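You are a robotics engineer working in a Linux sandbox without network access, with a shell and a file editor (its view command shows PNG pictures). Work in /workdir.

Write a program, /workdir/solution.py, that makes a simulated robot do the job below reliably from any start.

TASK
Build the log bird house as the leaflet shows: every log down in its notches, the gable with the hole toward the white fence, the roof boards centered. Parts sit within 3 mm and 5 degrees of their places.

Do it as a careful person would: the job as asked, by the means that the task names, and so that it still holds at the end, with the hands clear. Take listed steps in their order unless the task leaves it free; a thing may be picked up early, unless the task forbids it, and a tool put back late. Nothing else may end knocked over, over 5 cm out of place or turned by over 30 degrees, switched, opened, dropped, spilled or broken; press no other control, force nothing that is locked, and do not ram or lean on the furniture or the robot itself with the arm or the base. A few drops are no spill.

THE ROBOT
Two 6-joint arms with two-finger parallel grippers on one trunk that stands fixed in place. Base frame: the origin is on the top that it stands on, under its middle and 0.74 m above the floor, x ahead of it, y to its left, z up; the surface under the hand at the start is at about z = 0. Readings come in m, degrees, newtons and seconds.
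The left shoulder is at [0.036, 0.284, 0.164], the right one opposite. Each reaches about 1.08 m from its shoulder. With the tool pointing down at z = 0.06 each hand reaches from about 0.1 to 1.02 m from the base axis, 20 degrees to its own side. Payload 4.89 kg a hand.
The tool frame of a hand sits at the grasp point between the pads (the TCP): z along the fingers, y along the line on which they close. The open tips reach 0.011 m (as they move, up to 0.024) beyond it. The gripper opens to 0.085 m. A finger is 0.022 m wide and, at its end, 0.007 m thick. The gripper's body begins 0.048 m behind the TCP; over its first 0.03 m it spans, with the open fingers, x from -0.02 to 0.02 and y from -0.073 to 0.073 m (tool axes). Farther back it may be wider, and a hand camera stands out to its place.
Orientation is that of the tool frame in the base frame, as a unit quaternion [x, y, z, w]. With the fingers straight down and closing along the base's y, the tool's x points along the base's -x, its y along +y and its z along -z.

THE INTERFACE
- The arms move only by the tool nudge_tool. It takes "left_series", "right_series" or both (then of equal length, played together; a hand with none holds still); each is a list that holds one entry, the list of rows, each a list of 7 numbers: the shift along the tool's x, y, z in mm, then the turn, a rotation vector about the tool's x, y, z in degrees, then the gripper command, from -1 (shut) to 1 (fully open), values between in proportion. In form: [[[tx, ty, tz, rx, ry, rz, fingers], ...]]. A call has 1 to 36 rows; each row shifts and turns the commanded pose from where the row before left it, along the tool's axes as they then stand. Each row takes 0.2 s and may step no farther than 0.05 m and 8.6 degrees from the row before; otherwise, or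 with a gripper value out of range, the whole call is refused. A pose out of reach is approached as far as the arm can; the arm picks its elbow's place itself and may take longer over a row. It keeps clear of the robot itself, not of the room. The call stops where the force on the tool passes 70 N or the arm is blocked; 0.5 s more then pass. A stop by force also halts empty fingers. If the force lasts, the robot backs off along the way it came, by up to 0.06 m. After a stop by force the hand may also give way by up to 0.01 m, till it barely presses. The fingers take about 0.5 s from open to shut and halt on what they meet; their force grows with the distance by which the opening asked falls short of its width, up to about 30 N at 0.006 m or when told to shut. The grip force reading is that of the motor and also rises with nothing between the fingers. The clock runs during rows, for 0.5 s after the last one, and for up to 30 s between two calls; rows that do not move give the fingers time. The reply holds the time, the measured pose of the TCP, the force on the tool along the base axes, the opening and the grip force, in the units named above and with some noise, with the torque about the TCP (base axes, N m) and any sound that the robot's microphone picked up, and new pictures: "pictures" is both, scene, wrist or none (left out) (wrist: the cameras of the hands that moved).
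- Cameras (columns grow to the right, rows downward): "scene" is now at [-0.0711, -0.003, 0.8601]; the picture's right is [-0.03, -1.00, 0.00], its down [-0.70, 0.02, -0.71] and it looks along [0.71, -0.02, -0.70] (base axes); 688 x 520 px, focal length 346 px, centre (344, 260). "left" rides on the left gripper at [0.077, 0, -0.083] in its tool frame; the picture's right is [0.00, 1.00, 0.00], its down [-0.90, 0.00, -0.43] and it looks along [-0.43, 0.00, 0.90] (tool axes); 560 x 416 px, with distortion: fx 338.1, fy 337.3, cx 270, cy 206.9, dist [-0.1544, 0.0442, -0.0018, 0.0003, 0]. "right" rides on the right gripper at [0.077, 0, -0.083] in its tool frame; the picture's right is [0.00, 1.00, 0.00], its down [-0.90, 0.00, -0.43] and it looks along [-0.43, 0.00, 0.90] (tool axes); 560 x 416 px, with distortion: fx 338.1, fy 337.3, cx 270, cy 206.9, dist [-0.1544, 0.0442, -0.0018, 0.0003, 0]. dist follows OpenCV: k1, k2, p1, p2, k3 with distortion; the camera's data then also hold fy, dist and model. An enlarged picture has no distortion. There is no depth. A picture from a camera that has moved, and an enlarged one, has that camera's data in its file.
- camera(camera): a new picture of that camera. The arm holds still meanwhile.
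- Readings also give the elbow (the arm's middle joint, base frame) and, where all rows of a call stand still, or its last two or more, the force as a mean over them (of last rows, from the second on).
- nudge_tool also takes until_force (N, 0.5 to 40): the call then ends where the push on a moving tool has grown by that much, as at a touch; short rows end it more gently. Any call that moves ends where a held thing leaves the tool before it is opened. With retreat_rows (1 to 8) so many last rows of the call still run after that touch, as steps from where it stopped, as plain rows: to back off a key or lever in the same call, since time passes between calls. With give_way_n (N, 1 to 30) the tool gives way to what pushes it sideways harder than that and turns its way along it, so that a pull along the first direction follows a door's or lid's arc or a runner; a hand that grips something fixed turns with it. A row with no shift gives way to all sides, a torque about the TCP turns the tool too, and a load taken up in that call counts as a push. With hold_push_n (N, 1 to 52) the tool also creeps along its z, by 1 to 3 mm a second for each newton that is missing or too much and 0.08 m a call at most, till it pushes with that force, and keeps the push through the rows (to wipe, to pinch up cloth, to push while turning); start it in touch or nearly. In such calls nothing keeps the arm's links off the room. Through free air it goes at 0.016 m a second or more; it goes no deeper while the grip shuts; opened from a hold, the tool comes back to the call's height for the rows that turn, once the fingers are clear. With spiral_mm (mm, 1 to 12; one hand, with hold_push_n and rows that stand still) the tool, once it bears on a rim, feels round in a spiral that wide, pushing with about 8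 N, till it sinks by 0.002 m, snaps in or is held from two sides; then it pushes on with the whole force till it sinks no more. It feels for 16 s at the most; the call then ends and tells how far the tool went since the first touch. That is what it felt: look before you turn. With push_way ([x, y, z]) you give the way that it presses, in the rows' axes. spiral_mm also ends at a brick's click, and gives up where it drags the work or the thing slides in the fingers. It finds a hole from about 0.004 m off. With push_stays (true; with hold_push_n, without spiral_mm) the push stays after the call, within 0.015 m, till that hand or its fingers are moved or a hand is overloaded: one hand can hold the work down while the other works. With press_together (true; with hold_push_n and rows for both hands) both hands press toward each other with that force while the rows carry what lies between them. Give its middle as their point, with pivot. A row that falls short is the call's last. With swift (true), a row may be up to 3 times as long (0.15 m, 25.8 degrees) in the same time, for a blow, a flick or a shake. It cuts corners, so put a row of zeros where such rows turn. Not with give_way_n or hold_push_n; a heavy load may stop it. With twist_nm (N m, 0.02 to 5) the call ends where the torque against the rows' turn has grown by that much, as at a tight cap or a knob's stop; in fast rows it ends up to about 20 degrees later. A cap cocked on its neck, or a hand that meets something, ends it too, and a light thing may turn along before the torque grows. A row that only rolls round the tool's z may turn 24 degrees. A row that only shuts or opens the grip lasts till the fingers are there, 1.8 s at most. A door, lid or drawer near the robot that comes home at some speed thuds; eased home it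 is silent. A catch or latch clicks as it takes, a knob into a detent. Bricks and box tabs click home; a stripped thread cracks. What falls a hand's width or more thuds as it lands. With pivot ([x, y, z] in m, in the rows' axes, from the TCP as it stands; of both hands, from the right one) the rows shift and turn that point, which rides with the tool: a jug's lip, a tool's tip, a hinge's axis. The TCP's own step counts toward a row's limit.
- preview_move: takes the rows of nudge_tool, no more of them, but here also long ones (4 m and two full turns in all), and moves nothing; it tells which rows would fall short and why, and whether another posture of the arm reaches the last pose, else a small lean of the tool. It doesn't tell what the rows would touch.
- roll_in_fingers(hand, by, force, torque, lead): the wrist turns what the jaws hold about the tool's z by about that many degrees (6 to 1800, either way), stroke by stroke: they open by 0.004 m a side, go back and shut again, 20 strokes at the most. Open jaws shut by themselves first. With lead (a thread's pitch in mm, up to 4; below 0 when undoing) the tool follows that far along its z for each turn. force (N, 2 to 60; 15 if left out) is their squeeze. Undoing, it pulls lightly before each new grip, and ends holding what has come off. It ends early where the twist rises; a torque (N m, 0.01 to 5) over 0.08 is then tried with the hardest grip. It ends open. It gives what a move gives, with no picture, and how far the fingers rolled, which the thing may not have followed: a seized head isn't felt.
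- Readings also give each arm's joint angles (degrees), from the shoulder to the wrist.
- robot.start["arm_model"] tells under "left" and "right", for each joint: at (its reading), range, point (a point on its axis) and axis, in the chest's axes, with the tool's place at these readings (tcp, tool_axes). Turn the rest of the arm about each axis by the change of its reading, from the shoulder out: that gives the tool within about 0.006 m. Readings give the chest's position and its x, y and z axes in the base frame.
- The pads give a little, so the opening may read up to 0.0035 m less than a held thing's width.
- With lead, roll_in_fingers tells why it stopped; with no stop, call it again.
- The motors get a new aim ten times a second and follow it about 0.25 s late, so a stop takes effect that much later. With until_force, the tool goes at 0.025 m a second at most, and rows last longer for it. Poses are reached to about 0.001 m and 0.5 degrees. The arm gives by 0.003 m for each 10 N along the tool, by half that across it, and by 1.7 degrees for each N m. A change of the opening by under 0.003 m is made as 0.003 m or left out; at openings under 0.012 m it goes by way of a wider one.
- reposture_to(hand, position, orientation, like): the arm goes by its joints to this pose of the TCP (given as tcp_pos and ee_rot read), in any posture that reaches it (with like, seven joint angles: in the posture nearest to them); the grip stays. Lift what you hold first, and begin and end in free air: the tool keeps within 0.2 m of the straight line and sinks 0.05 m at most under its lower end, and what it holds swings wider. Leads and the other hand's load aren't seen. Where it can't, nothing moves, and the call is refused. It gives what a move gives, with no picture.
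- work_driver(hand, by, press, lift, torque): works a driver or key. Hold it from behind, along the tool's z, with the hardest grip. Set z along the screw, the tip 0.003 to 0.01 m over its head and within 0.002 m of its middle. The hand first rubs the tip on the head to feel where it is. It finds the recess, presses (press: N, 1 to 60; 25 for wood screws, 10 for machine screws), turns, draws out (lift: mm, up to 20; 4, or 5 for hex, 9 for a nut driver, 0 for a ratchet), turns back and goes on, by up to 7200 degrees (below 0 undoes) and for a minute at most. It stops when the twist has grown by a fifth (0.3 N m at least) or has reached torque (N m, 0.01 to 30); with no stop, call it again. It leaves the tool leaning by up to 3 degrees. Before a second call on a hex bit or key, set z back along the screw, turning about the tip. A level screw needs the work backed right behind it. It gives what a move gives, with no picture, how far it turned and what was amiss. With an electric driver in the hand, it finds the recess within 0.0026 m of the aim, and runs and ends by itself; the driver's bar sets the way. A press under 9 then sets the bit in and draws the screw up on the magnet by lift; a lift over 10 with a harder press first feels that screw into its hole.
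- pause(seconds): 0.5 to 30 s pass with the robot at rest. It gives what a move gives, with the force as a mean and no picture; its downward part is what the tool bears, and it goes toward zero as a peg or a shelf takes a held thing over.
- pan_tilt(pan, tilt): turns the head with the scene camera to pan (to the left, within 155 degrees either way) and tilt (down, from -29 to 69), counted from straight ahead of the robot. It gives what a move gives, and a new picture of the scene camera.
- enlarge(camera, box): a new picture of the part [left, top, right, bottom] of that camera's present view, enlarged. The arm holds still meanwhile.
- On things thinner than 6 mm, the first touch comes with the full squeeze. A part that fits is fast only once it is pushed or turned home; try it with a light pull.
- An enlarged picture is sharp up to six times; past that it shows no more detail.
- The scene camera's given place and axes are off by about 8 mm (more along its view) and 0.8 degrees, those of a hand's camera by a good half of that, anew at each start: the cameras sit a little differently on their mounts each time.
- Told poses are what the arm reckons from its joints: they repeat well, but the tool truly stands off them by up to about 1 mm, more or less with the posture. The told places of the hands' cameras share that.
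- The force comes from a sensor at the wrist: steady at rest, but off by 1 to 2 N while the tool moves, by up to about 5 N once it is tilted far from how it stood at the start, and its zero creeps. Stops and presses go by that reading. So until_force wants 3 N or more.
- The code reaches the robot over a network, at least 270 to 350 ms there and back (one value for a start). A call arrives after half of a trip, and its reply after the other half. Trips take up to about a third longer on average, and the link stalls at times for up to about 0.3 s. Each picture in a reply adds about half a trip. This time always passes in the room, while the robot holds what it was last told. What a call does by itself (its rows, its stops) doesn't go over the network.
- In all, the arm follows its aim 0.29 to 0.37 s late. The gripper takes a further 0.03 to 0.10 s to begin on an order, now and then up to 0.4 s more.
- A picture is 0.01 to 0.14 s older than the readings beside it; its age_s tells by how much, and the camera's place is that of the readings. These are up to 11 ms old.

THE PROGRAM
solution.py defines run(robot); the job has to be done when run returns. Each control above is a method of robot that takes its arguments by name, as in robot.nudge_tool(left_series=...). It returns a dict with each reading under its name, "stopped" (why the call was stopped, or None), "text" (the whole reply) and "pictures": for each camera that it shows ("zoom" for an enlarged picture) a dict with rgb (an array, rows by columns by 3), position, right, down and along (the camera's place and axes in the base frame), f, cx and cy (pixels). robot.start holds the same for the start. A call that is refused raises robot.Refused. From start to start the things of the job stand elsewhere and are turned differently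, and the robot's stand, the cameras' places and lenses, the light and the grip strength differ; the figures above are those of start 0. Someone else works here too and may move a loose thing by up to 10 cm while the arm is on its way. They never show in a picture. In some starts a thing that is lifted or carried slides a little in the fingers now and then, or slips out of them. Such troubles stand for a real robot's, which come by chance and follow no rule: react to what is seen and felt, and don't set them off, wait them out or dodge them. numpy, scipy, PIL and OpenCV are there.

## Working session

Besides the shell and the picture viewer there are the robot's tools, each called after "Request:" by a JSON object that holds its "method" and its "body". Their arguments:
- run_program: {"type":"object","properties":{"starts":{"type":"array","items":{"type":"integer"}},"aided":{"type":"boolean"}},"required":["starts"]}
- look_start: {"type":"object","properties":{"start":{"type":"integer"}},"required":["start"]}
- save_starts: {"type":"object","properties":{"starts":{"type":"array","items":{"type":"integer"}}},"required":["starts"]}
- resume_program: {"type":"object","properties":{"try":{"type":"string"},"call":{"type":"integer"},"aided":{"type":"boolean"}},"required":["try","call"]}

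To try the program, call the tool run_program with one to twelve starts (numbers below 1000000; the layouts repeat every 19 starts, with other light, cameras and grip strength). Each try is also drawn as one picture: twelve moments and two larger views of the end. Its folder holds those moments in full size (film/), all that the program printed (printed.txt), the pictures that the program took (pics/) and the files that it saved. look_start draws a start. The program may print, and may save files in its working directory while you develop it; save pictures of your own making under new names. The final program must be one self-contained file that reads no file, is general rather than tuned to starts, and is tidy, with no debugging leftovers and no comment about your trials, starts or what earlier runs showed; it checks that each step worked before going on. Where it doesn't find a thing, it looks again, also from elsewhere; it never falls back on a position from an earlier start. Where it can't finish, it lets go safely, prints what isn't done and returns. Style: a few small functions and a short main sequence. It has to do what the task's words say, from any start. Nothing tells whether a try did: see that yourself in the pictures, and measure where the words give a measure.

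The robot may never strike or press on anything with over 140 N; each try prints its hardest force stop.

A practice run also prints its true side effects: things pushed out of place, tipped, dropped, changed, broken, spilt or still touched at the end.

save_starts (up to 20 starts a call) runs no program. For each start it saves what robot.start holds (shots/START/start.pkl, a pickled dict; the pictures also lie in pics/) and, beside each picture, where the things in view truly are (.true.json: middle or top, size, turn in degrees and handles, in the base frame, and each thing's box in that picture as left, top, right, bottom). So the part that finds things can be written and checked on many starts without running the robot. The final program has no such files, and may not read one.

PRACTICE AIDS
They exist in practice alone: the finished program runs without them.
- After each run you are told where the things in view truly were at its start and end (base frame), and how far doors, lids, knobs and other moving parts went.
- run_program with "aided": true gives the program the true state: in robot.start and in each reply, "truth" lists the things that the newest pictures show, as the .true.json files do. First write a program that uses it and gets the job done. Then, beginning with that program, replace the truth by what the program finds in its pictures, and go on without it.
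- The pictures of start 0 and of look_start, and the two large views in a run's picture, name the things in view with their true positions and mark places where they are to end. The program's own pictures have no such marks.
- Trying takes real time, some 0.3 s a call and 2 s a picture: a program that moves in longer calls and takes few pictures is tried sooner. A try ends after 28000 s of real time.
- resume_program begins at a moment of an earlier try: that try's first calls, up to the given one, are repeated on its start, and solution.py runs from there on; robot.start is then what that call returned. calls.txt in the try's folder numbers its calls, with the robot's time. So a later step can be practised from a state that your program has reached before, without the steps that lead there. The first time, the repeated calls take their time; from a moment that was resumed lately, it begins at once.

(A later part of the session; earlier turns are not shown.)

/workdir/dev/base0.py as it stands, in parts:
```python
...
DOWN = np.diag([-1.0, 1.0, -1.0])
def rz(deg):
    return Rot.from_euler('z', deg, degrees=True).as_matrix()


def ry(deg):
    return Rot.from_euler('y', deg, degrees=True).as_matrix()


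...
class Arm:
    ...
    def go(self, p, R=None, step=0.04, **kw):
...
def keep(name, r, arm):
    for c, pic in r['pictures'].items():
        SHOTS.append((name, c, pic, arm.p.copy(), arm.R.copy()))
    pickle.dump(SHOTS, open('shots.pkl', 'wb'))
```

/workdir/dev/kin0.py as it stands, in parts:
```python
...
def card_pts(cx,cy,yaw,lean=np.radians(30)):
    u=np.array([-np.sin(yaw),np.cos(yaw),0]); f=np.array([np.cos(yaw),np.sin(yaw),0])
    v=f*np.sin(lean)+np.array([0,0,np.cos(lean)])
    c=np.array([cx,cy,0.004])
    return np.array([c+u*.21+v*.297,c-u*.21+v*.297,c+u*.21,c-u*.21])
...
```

Request:
{"method": "run_program", "body": {"starts": [0]}}

```text
start 0: the program ran to its end; ended at 64 s after 41 calls; force stops 0; side effects: none; picture: runs/004_start0/film.png
truly, at the start (base frame, m): bird house floor middle [0.824, 0.031, 0.022], turned 93.0 degrees; short log middle [0.71, -0.106, 0.011], turned 174.0 degrees; short log middle [0.721, -0.192, 0.011], turned -159.0 degrees; short log middle [0.738, -0.331, 0.011], turned 7.0 degrees; short log middle [0.719, -0.272, 0.011], turned 171.0 degrees; short log middle [0.685, -0.479, 0.011], turned 5.0 degrees; short log middle [0.687, -0.407, 0.011], turned 159.0 degrees; long log middle [0.907, -0.117, 0.011], turned 178.0 degrees; long log middle [0.926, -0.173, 0.011], turned 173.0 degrees; long log middle [0.919, -0.219, 0.011], turned -180.0 degrees; long log middle [0.918, -0.266, 0.011], turned -179.0 degrees; long log middle [0.921, -0.469, 0.011], turned -152.0 degrees; long log middle [0.929, -0.344, 0.011], turned 25.0 degrees; long log middle [0.835, 0.163, 0.011], turned -176.0 degrees; entrance gable middle [0.73, 0.285, 0.03], turned 102.0 degrees; plain gable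 middle [0.654, 0.206, 0.03], turned 79.0 degrees
truly, at the end (base frame, m): bird house floor middle [0.824, 0.031, 0.022], turned 93.0 degrees; short log middle [0.71, -0.106, 0.011], turned 174.0 degrees; short log middle [0.721, -0.192, 0.011], turned -159.0 degrees; short log middle [0.738, -0.331, 0.011], turned 7.0 degrees; short log middle [0.719, -0.272, 0.011], turned 171.0 degrees; short log middle [0.685, -0.479, 0.011], turned 5.0 degrees; short log middle [0.687, -0.407, 0.011], turned 159.0 degrees; long log middle [0.907, -0.117, 0.011], turned 178.0 degrees; long log middle [0.926, -0.173, 0.011], turned 173.0 degrees; long log middle [0.919, -0.219, 0.011], turned -180.0 degrees; long log middle [0.918, -0.266, 0.011], turned -179.0 degrees; long log middle [0.921, -0.469, 0.011], turned -152.0 degrees; long log middle [0.929, -0.344, 0.011], turned 25.0 degrees; long log middle [0.835, 0.163, 0.011], turned -176.0 degrees; entrance gable middle [0.73, 0.285, 0.03], turned 102.0 degrees; plain gable middle [0.654, 0.206, 0.03], turned 79.0 degrees
89.9, -161.5] t 38.2
go left [0.8  0.3  0.07] err mm [0.5 0.5 0.2] deg [ 0.09  0.29 -0.02] None [-2.6, 62.0, 0.0, 33.0, 65.6, 85.5, -171.8] t 40.5
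go left [0.8  0.3  0.16] err mm [-0.4  0.2  0.1] deg [ 0.24 -0.41 -0.16] None [-1.2, 37.5, 0.0, 67.1, 104.4, 89.6, -91.2] t 44.6
go left [0.82 0.2  0.05] err mm [ 0.1  1.  -0.4] deg [0.08 0.44 0.07] None [-4.0, 46.8, 0.0, 75.0, 121.7, 55.5, -90.1] t 46.6
go left [0.76 0.2  0.2 ] err mm [-0.7  0.2 -0.3] deg [ 0.   -0.11  0.34] None [6.9, 33.7, 0.0, 67.5, 101.3, 90.0, 6.6] t 51.5
go left [0.78 0.03 0.2 ] err mm [ 0.7 -0.2 -0.2] deg [-0.11 -0.11 -0.11] None [19.0, 48.1, 0.0, 42.7, 90.9, 90.1, 19.2] t 53.5
go left [0.785 0.03  0.2  ] err mm [ 0.9 -0.1  0. ] deg [ 0.11  0.   -0.  ] None [18.9, 49.0, 0.0, 41.1, 90.2, 90.0, 19.0] t 54.6
go left [0.79 0.03 0.2 ] err mm [ 0.7 -0.3  0.2] deg [0. 0. 0.] None [18.8, 49.9, 0.0, 39.5, 89.5, 90.0, 18.9] t 55.8
go left [0.795 0.03  0.2  ] err mm [ 0.8 -0.2 -0.1] deg [0. 0. 0.] None [18.7, 50.9, 0.0, 37.7, 88.6, 90.0, 18.8] t 57.0
go left [0.8  0.03 0.2 ] err mm [ 0.8 -0.2 -0.2] deg [0. 0. 0.] None [18.6, 51.9, 0.0, 35.9, 87.8, 90.0, 18.7] t 58.2
go left [0.805 0.03  0.2  ] err mm [0.9 0.1 0.1] deg [0. 0. 0.] None [18.5, 53.0, 0.0, 33.8, 86.8, 90.0, 18.6] t 59.4
go left [0.81 0.03 0.2 ] err mm [0.9 0.6 0.3] deg [0. 0. 0.] None [18.3, 54.0, 0.0, 31.9, 86.0, 90.0, 18.4] t 60.6
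go left [0.815 0.03  0.2  ] err mm [1.  0.5 1.8] deg [ 0.   -0.11  0.  ] None [18.2, 55.2, 0.0, 29.5, 84.8, 90.0, 18.3] t 61.8
t: 61.8
left_tcp_pos: [0.816, 0.0305, 0.2018]
left_ee_rot: [-0.001, 1.0, 0.0, 0.002]
left_contact_force: [-0.4, 0.0, -0.7]
left_ft_torque: [-0.02, -0.07, 0.01]
left_gripper_width: 0.085
left_grip_force: 0.2
left_joint angles: [18.2, 55.2, 0.0, 29.5, 84.8, 90.0, 18.3]
left_elbow: [0.3891, 0.3049, 0.4068]
right_tcp_pos: [0.6602, -0.3003, 0.3004]
right_ee_rot: [0.0, 1.0, 0.002, 0.002]
right_contact_force: [-0.4, 0.3, 0.2]
right_ft_torque: [-0.03, -0.06, 0.0]
right_gripper_width: 0.085
right_grip_force: 0.1
right_joint angles: [-1.5, 14.4, 0.0, 80.5, 95.0, 89.8, -1.5]
right_elbow: [0.1661, -0.4158, 0.576]
left joints allow a turn about the tool's z of: [190.0, -150.0]
the left upper arm leant on something, up to 12 N
chest position: [-0.0002, -0.0001, 0.1639]
chest axes: [[1.0, 0.0, 0.0001], [0.0, 1.0, 0.0001], [-0.0001, -0.0001, 1.0]]
head pan, tilt: [0.0, 65.0]
go left [0.76 0.2  0.2 ] err mm [-0.5 -0.3 -1.7] deg [ 0.34  0.34 -0.11] None [6.8, 33.9, 0.0, 67.2, 100.9, 89.6, 6.9] t 63.8
```

```bash
cd /workdir; cat > dev/view.py <<'E'
import pickle,cv2,numpy as np
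def load(run): return pickle.load(open(f'/workdir/runs/{run}/shots.pkl','rb'))
def mont(ims,cols,path='/workdir/v/a.png',size=None,scale=1):
    size=size or (ims[0].shape[1],ims[0].shape[0])
    ims=[cv2.resize(i,size,interpolation=cv2.INTER_AREA) for i in ims]
    while len(ims)%cols: ims.append(ims[0]*0)
    m=np.vstack([np.hstack(ims[i:i+cols]) for i in range(0,len(ims),cols)])
    if scale!=1: m=cv2.resize(m,None,fx=scale,fy=scale,interpolation=cv2.INTER_CUBIC)
    cv2.imwrite(path,m[:,:,::-1])
E
python3 - <<'E'
import sys; sys.path.insert(0,'dev')
from view import *
S=load('004_start0')
print([(s[0],s[1]) for s in S])
z=[s[2]['rgb'][::-1,::-1] for s in S if s[0]=='leafz'][::-1]
mont(z,3)
mont([s[2]['rgb'] for s in S if s[0] in('card','head','gable','gablez','logside','logz')],3,'v/b.png')
E
```

```text
[('leaf', 'right'), ('leafz', 'zoom'), ('leafz', 'zoom'), ('leafz', 'zoom'), ('leafz', 'zoom'), ('leafz', 'zoom'), ('leafz', 'zoom'), ('leafz', 'zoom'), ('leafz', 'zoom'), ('leafz', 'zoom'), ('card', 'left'), ('card', 'left'), ('head', 'scene'), ('gable', 'left'), ('gable', 'left'), ('gablez', 'zoom'), ('logside', 'left'), ('logz', 'zoom'), ('logz', 'zoom')]
```

View /workdir/v/a.png

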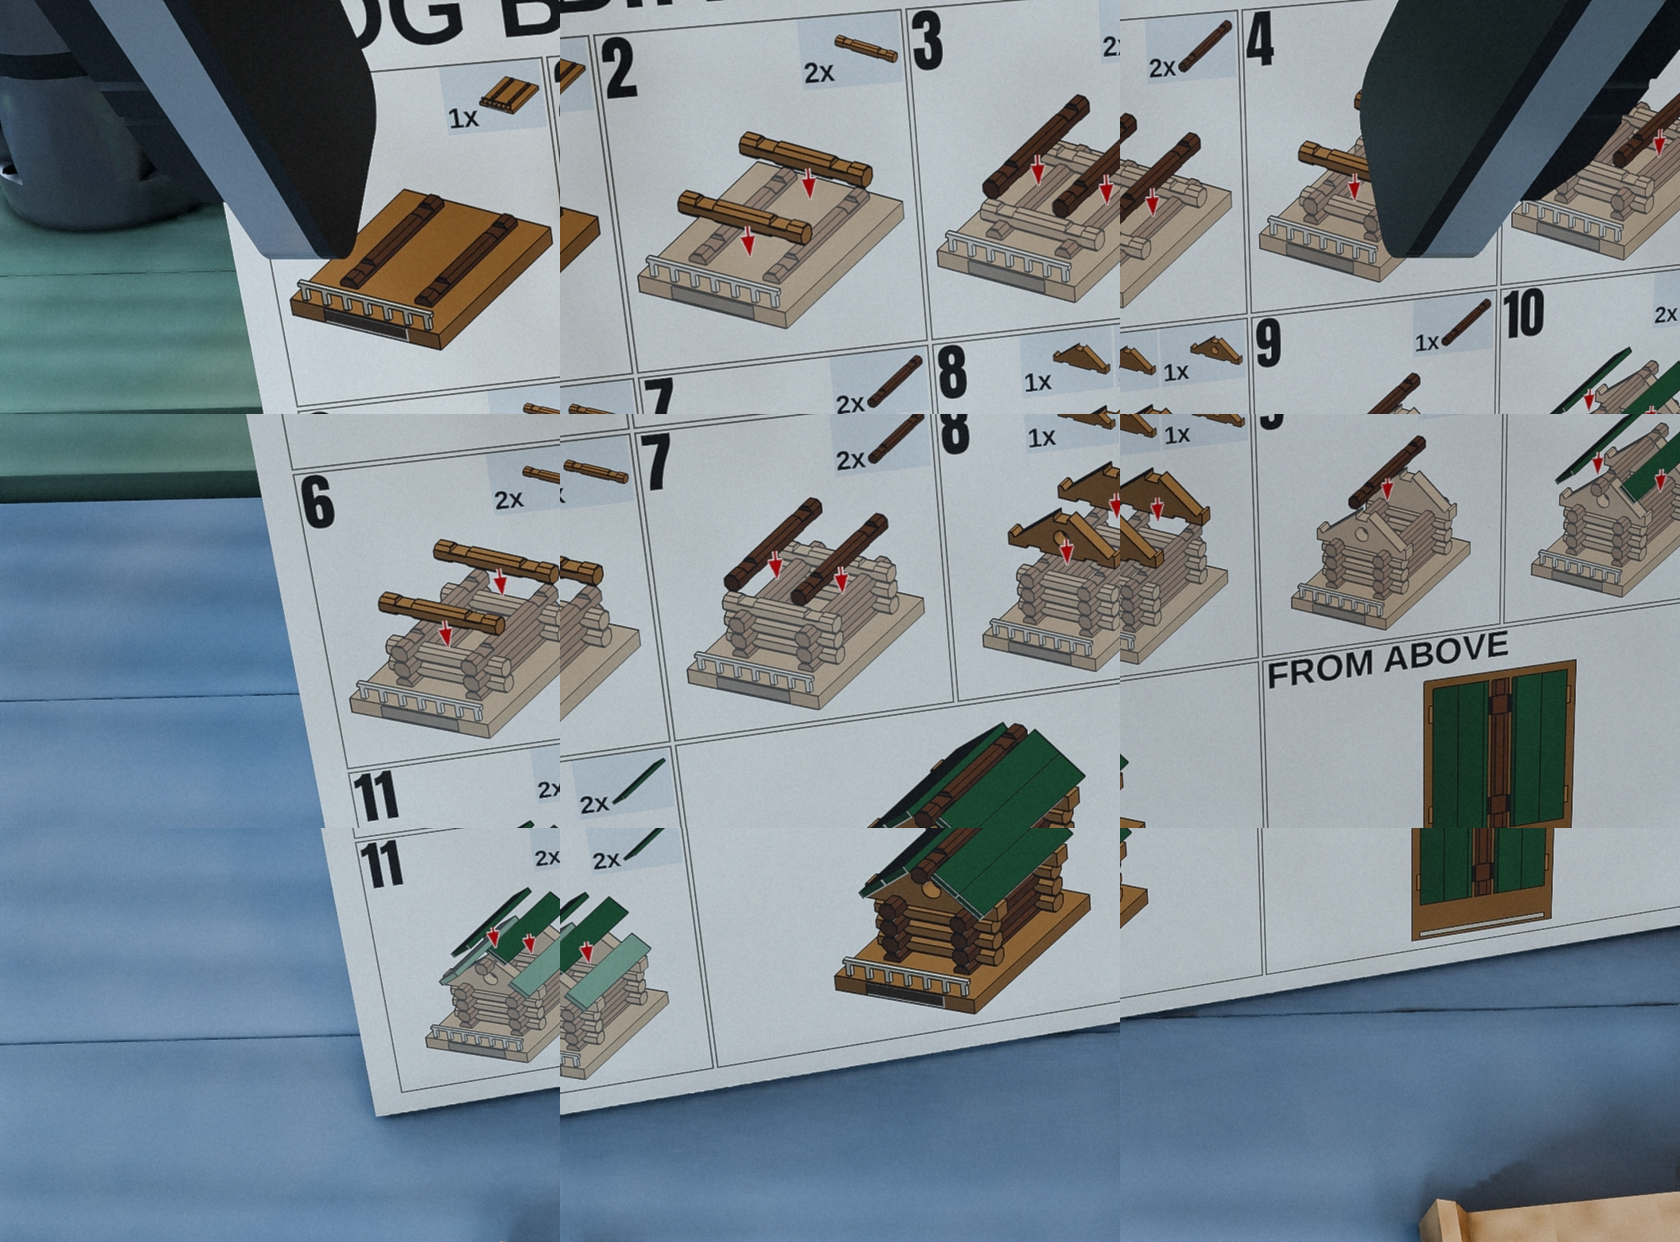

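View /workdir/v/b.png

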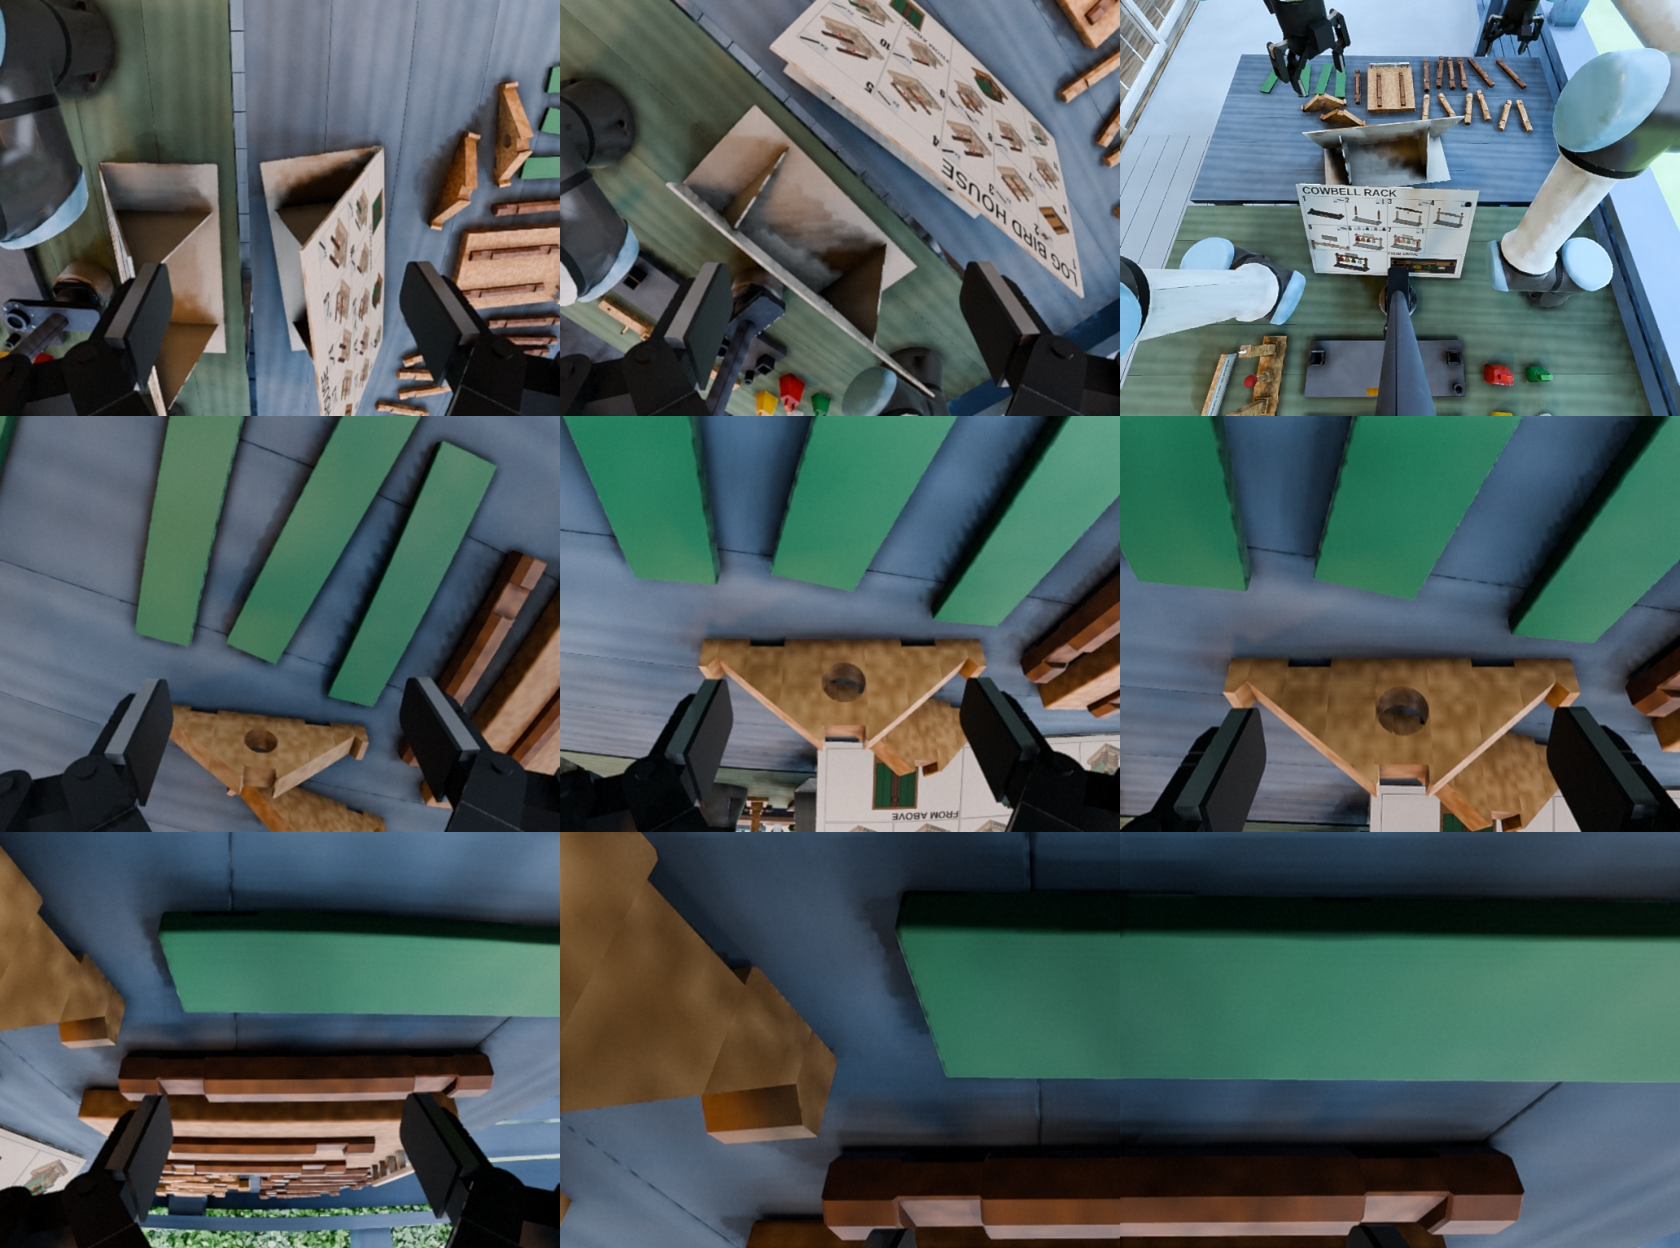

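```bash
cd /workdir
python3 - <<'E'
import sys; sys.path.insert(0,'dev')
from view import *
from kin0 import *
S=load('004_start0')
def ray(p,uv):
    K=np.array([[p['f'],0,p['cx']],[0,p.get('fy',p['f']),p['cy']],[0,0,1]])
    x=cv2.undistortPoints(np.array([[uv]],float),K,p.get('dist',np.zeros(5)))[0,0]
    d=p['along']+p['right']*x[0]+p['down']*x[1]
    return d/np.linalg.norm(d)
def tri(obs):
    A=np.zeros((3,3));b=np.zeros(3)
    for p,uv in obs:
        d=ray(p,uv);M=np.eye(3)-np.outer(d,d);A+=M;b+=M@p['position']
    X=np.linalg.solve(A,b)
    return X,[np.linalg.norm(np.cross(X-p['position'],ray(p,uv))) for p,uv in obs]
c=[s[2] for s in S if s[0] in('card','head')]
print(c[2]['position'])
print('card TL',tri([(c[0],(124,258)),(c[1],(107,184))]))
print('card TL',tri([(c[0],(124,258)),(c[1],(107,184)),(c[2],(176*688/560,184*520/416))]))
print('card TR',tri([(c[1],(375,396)),(c[2],(360*688/560,190*520/416))]))
print('card BL',tri([(c[0],(100,163)),(c[2],(191*688/560,273*520/416))]))
print('leaf TL',tri([(c[0],(300,248)),(c[1],(210,48))]))
print('leaf TL',tri([(c[0],(300,248)),(c[2],(182*688/560,131*520/416))]))
print('leaf TR',tri([(c[1],(523,298)),(c[2],(345*688/560,116*520/416))]))
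p=c[0]
for uv in ((382,146),(258,162),(100,163),(218,163)):
    d=ray(p,uv); print(p['position']-d*p['position'][2]/d[2])
print(card_pts(0.056,0.036,0.004))
E
```

```text
[-0.0949  0.      0.8325]
card TL (array([0.23128531, 0.23096894, 0.25717632]), [np.float64(0.0008051828502498275), np.float64(0.0008051828502497799)])
card TL (array([0.23375964, 0.23553268, 0.26352269]), [np.float64(0.0006012192213518153), np.float64(0.005440886162006484), np.float64(0.0058901174924436035)])
card TR (array([ 0.22146274, -0.18716361,  0.2601948 ]), [np.float64(0.0032596559655125785), np.float64(0.0032596559655125403)])
card BL (array([0.08414333, 0.25007985, 0.00756746]), [np.float64(0.011337671700510588), np.float64(0.0113376717005106)])
leaf TL (array([0.38544212, 0.23890319, 0.25328128]), [np.float64(0.0020181210656473416), np.float64(0.002018121065647258)])
leaf TL (array([0.38615824, 0.24886697, 0.26882293]), [np.float64(0.0005478487170779512), np.float64(0.0005478487170779817)])
leaf TR (array([ 0.44537862, -0.17231969,  0.26327735]), [np.float64(0.002155431106479769), np.float64(0.0021554311064797683)])
[0.53497522 0.26434241 0.        ]
[0.34312943 0.23782507 0.        ]
[0.0879073  0.23943927 0.        ]
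[0.28075496 0.2365867  0.        ]
[[ 0.20365881  0.24659232  0.26120954]
 [ 0.20533881 -0.17340432  0.26120954]
 [ 0.05516     0.24599832  0.004     ]
 [ 0.05684    -0.17399832  0.004     ]]
```

```bash
cd /workdir; cat dev/base0.py - > solution.py <<'E'


def zooms(robot, arm, name, boxes):
    for box in boxes:
        r = robot.enlarge(camera=arm.side, box=box)
        keep(name, r, arm)


def grip(arm, g):
    arm.grip = g
    r = arm.robot.nudge_tool(**{arm.side + '_series': [[[0, 0, 0, 0, 0, 0, g]]]})
    print('grip', g, r[arm.side + '_gripper_width'], r[arm.side + '_grip_force'], r[arm.side + '_contact_force'], r['t'])
    return r


def show(robot, A, B, name, p, yaw, g, s):
    R = rz(yaw) @ DOWN
    A.grip = g
    A.go([p[0], p[1], 0.15], R)
    keep(name + '_hover', robot.camera(camera=A.side), A)
    A.go(p, R)
    keep(name + '_pre', robot.camera(camera=A.side), A)
    grip(A, -1)
    A.go([p[0], p[1], 0.2], R)
    keep(name + '_held', robot.camera(camera=A.side), A)
    A.go([0.68, 0.06 * s, 0.35], DOWN)
    V = rz(90 * s) @ ry(-64.5) @ DOWN
    zc = 0.35 - 0.014 - (0.0 if 'gable' not in name else 0.0)
    B.go([0.68, -0.12 * s, zc + 0.034], V)
    B.go([0.68, -0.03 * s, zc + 0.034], V)
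    keep(name, robot.camera(camera=B.side), B)
    zooms(robot, B, name + 'z', [[90, 72, 450, 340], [100, 137, 280, 271], [260, 137, 440, 271], [120, 172, 213, 241], [330, 172, 423, 241]])
    if 'gable' not in name:
        B.go([0.68, -0.12 * s, zc + 0.034], V)
        A.go([0.68, 0.12 * s, 0.35], rz(90 * s) @ DOWN)
        B.go([0.68, -0.06 * s, zc + 0.034], V)
        zooms(robot, B, name + 'e', [[223, 172, 316, 241]])
    B.go([0.68, -0.2 * s, zc + 0.034], V)
    A.go([p[0], p[1], 0.2], R)
    A.go(p, R)
    grip(A, g)
    A.go([p[0], p[1], 0.15], R)


def run(robot):
    L, Rr = Arm(robot, 'left'), Arm(robot, 'right')
    L.go([0.6, 0.3, 0.36], DOWN)
    Rr.go([0.66, -0.25, 0.36], DOWN)
    show(robot, L, Rr, 'long', [0.835, 0.163, 0.026], 4, 0.1, 1)
    show(robot, L, Rr, 'board', [0.885, 0.304, 0.0245], -6, 0.3, 1)
    show(robot, L, Rr, 'gable', [0.73, 0.285, 0.05], -78, 0.2, 1)
    L.go([0.66, 0.3, 0.36], DOWN)
    Rr.go([0.66, -0.25, 0.36], DOWN)
    show(robot, Rr, L, 'short', [0.719, -0.272, 0.026], -9, 0.1, -1)
    L.go([0.66, 0.3, 0.36], DOWN)
    # is the floor loose?
    Rr.grip = -1
    Rr.go([0.76, -0.14, 0.15], DOWN)
    keep('floor0', robot.camera(camera='right'), Rr)
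    Rr.go([0.68, -0.03, 0.2], rz(90) @ DOWN)
    Rr.go([0.675, -0.03, 0.03], rz(90) @ DOWN)
    for i in range(6):
        r = Rr.go(Rr.p + [0.005, 0, 0], until_force=8)
        print(r['right_contact_force'])
        if r['stopped']:
            break
    Rr.go(Rr.p + [-0.01, 0, 0])
    Rr.go([0.68, -0.03, 0.2])
    r = Rr.go([0.76, -0.14, 0.15], DOWN)
    keep('floor1', robot.camera(camera='right'), Rr)
E
```

```text
(no output)
```

Request:
{"method": "run_program", "body": {"starts": [0], "aided": true}}

```text
start 0: the program ran to its end; ended at 174 s after 115 calls; force stops 0; side effects: none; picture: runs/005_start0/film.png
truly, at the start (base frame, m): bird house floor middle [0.824, 0.031, 0.022], turned 93.0 degrees; short log middle [0.71, -0.106, 0.011], turned 174.0 degrees; short log middle [0.721, -0.192, 0.011], turned -159.0 degrees; short log middle [0.738, -0.331, 0.011], turned 7.0 degrees; short log middle [0.719, -0.272, 0.011], turned 171.0 degrees; short log middle [0.685, -0.479, 0.011], turned 5.0 degrees; short log middle [0.687, -0.407, 0.011], turned 159.0 degrees; long log middle [0.907, -0.117, 0.011], turned 178.0 degrees; long log middle [0.926, -0.173, 0.011], turned 173.0 degrees; long log middle [0.919, -0.219, 0.011], turned -180.0 degrees; long log middle [0.918, -0.266, 0.011], turned -179.0 degrees; long log middle [0.921, -0.469, 0.011], turned -152.0 degrees; long log middle [0.929, -0.344, 0.011], turned 25.0 degrees; long log middle [0.835, 0.163, 0.011], turned -176.0 degrees; entrance gable middle [0.73, 0.285, 0.03], turned 102.0 degrees; plain gable middle [0.654, 0.206, 0.03], turned 79.0 degrees
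truly, at the end (base frame, m): bird house floor middle [0.83, 0.031, 0.022], turned 94.0 degrees; short log middle [0.71, -0.106, 0.011], turned 174.0 degrees; short log middle [0.721, -0.192, 0.011], turned -159.0 degrees; short log middle [0.738, -0.331, 0.011], turned 7.0 degrees; short log middle [0.623, -0.278, 0.011], turned 176.0 degrees; short log middle [0.685, -0.479, 0.011], turned 5.0 degrees; short log middle [0.687, -0.407, 0.011], turned 159.0 degrees; long log middle [0.907, -0.117, 0.011], turned 178.0 degrees; long log middle [0.926, -0.173, 0.011], turned 173.0 degrees; long log middle [0.919, -0.219, 0.011], turned -180.0 degrees; long log middle [0.918, -0.266, 0.011], turned -179.0 degrees; long log middle [0.921, -0.469, 0.011], turned -152.0 degrees; long log middle [0.929, -0.344, 0.011], turned 25.0 degrees; long log middle [0.836, 0.164, 0.011], turned -176.0 degrees; entrance gable middle [0.73, 0.285, 0.03], turned 102.0 degrees; plain gable middle [0.654, 0.206, 0.03], turned 79.0 degrees
 deg [ 0.03  0.15 -0.11] None [0.7, 19.4, 0.0, 84.4, 105.0, 25.6, -88.5] t 136.9
go left [0.68 0.2  0.37] err mm [-0.2 -0.1  0.2] deg [-0.03 -0.21  0.11] None [-12.4, 17.3, 0.0, 80.8, 73.7, 28.0, -117.3] t 139.2
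go right [ 0.719 -0.272  0.2  ] err mm [ 0.3 -0.3 -0.2] deg [ 0.02  0.23 -0.17] None [1.2, 25.8, 0.0, 79.6, 105.2, 89.9, 10.0] t 142.5
go right [ 0.719 -0.272  0.026] err mm [ 0.7  0.6 -0.6] deg [-0.12 -0.11 -0.17] None [1.3, 36.3, 0.0, 91.3, 127.8, 90.0, 10.0] t 144.5
grip 0.1 0.0472 0.1 [-0.2, -0.2, 0.2] 145.8
go right [ 0.719 -0.272  0.15 ] err mm [-0.3 -0.2  0.5] deg [-0.14 -0.33  0.06] None [1.2, 27.7, 0.0, 84.5, 112.5, 90.0, 10.3] t 147.6
go left [0.66 0.3  0.36] err mm [0.3 0.  0.8] deg [-0.11 -0.23  0.23] None [-1.3, 14.4, 0.0, 71.7, 86.2, 90.1, -1.5] t 151.4
go right [ 0.76 -0.14  0.15] err mm [-0.2  0.  -0.2] deg [0.34 0.46 0.34] None [11.6, 38.7, 0.0, 66.6, 104.8, 90.2, 12.1] t 153.2
go right [ 0.68 -0.03  0.2 ] err mm [ 0.2 -0.2 -0.8] deg [ 0.32 -0.   -0.  ] None [21.6, 33.5, 0.0, 67.9, 101.8, 90.1, -68.4] t 157.1
go right [ 0.675 -0.03   0.03 ] err mm [-0.9  0.1  0.2] deg [ 0.    0.   -0.32] None [21.8, 41.8, 0.0, 80.3, 122.1, 90.1, -68.5] t 159.1
go right [ 0.6791 -0.0299  0.0302] err mm [0.8 0.  0.2] deg [0. 0. 0.] None [21.7, 42.3, 0.0, 79.3, 121.7, 90.1, -68.7] t 160.2
[-0.8, 0.1, -0.2]
go right [ 0.6849 -0.0299  0.0304] err mm [-1.   0.  -0.3] deg [0. 0. 0.] None [21.5, 42.8, 0.0, 78.5, 121.3, 90.1, -68.8] t 161.4
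[-0.8, 0.0, -0.2]
go right [ 0.6889 -0.0299  0.0301] err mm [ 0.1 -0.3  0.4] deg [0. 0. 0.] None [21.4, 43.3, 0.0, 77.5, 120.8, 90.1, -69.0] t 162.6
[-0.9, -0.1, -0.3]
go right [ 0.694  -0.0302  0.0305] err mm [ 0.1 -0.1 -0.3] deg [0. 0. 0.] None [21.2, 43.8, 0.0, 76.6, 120.4, 90.1, -69.1] t 163.8
[-0.9, 0.3, -0.2]
go right [ 0.6991 -0.0303  0.0302] err mm [-0.4  0.   0.7] deg [ 0.    0.   -0.08] None [21.1, 44.3, 0.0, 75.7, 119.9, 90.0, -69.3] t 165.0
[-4.4, -0.4, 1.3]
go right [ 0.7037 -0.0303  0.0309] err mm [-0.7 -0.2  0. ] deg [-0.16 -0.    0.  ] None [20.9, 44.7, 0.0, 74.8, 119.4, 90.0, -69.4] t 166.2
[-4.4, 0.0, 1.3]
go right [ 0.693  -0.0305  0.0309] err mm [ 1.2  0.1 -0.7] deg [0.16 0.16 0.08] None [21.2, 43.8, 0.0, 76.7, 120.4, 90.1, -69.1] t 167.4
go right [ 0.68 -0.03  0.2 ] err mm [ 0.5 -0.3  0.8] deg [ 0.16 -0.16  0.  ] None [21.6, 33.6, 0.0, 67.4, 101.1, 90.1, -68.7] t 169.5
go right [ 0.76 -0.14  0.15] err mm [-0.4 -0.1 -1. ] deg [-0.34  0.34  0.11] None [11.4, 38.5, 0.0, 67.1, 105.4, 89.6, 11.5] t 173.0
```

```bash
cd /workdir; grep -E "grip|stopped|^\[" runs/005_start0/printed.txt | cut -c1-250
```

```text
grip -1 0.0199 29.8 [-1.2, -0.3, 0.7] 10.2
grip 0.1 0.0468 0.0 [-0.5, 0.2, -0.6] 38.9
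grip -1 0.0378 29.7 [-1.0, 0.0, 0.4] 47.3
grip 0.3 0.055 0.0 [-0.3, -0.2, 0.0] 73.9
grip -1 0.0195 30.2 [0.5, 1.0, -0.3] 82.8
grip 0.2 0.0507 0.0 [0.3, 0.7, -0.2] 102.2
grip -1 0.0 21.0 [-0.4, 0.2, 0.5] 117.2
grip 0.1 0.0472 0.1 [-0.2, -0.2, 0.2] 145.8
[-0.8, 0.1, -0.2]
[-0.8, 0.0, -0.2]
[-0.9, -0.1, -0.3]
[-0.9, 0.3, -0.2]
[-4.4, -0.4, 1.3]
[-4.4, 0.0, 1.3]
```

```bash
cd /workdir; python3 - <<'E'
import sys; sys.path.insert(0,'dev')
from view import *
S=load('005_start0')
print([(i,s[0]) for i,s in enumerate(S)])
mont([s[2]['rgb'] for s in S if s[0] in('long_hover','long_pre','long_held','longz','longe')],3)
mont([s[2]['rgb'] for s in S if s[0] in('board_held','boarde','gable_held','gablez')]+[s[2]['rgb'] for s in S if s[0] in('boardz',)][:1],3,'v/b.png')
E
```

```text
[(0, 'long_hover'), (1, 'long_pre'), (2, 'long_held'), (3, 'long'), (4, 'longz'), (5, 'longz'), (6, 'longz'), (7, 'longz'), (8, 'longz'), (9, 'longe'), (10, 'board_hover'), (11, 'board_pre'), (12, 'board_held'), (13, 'board'), (14, 'boardz'), (15, 'boardz'), (16, 'boardz'), (17, 'boardz'), (18, 'boardz'), (19, 'boarde'), (20, 'gable_hover'), (21, 'gable_pre'), (22, 'gable_held'), (23, 'gable'), (24, 'gablez'), (25, 'gablez'), (26, 'gablez'), (27, 'gablez'), (28, 'gablez'), (29, 'short_hover'), (30, 'short_pre'), (31, 'short_held'), (32, 'short'), (33, 'shortz'), (34, 'shortz'), (35, 'shortz'), (36, 'shortz'), (37, 'shortz'), (38, 'shorte'), (39, 'floor0'), (40, 'floor1')]
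```

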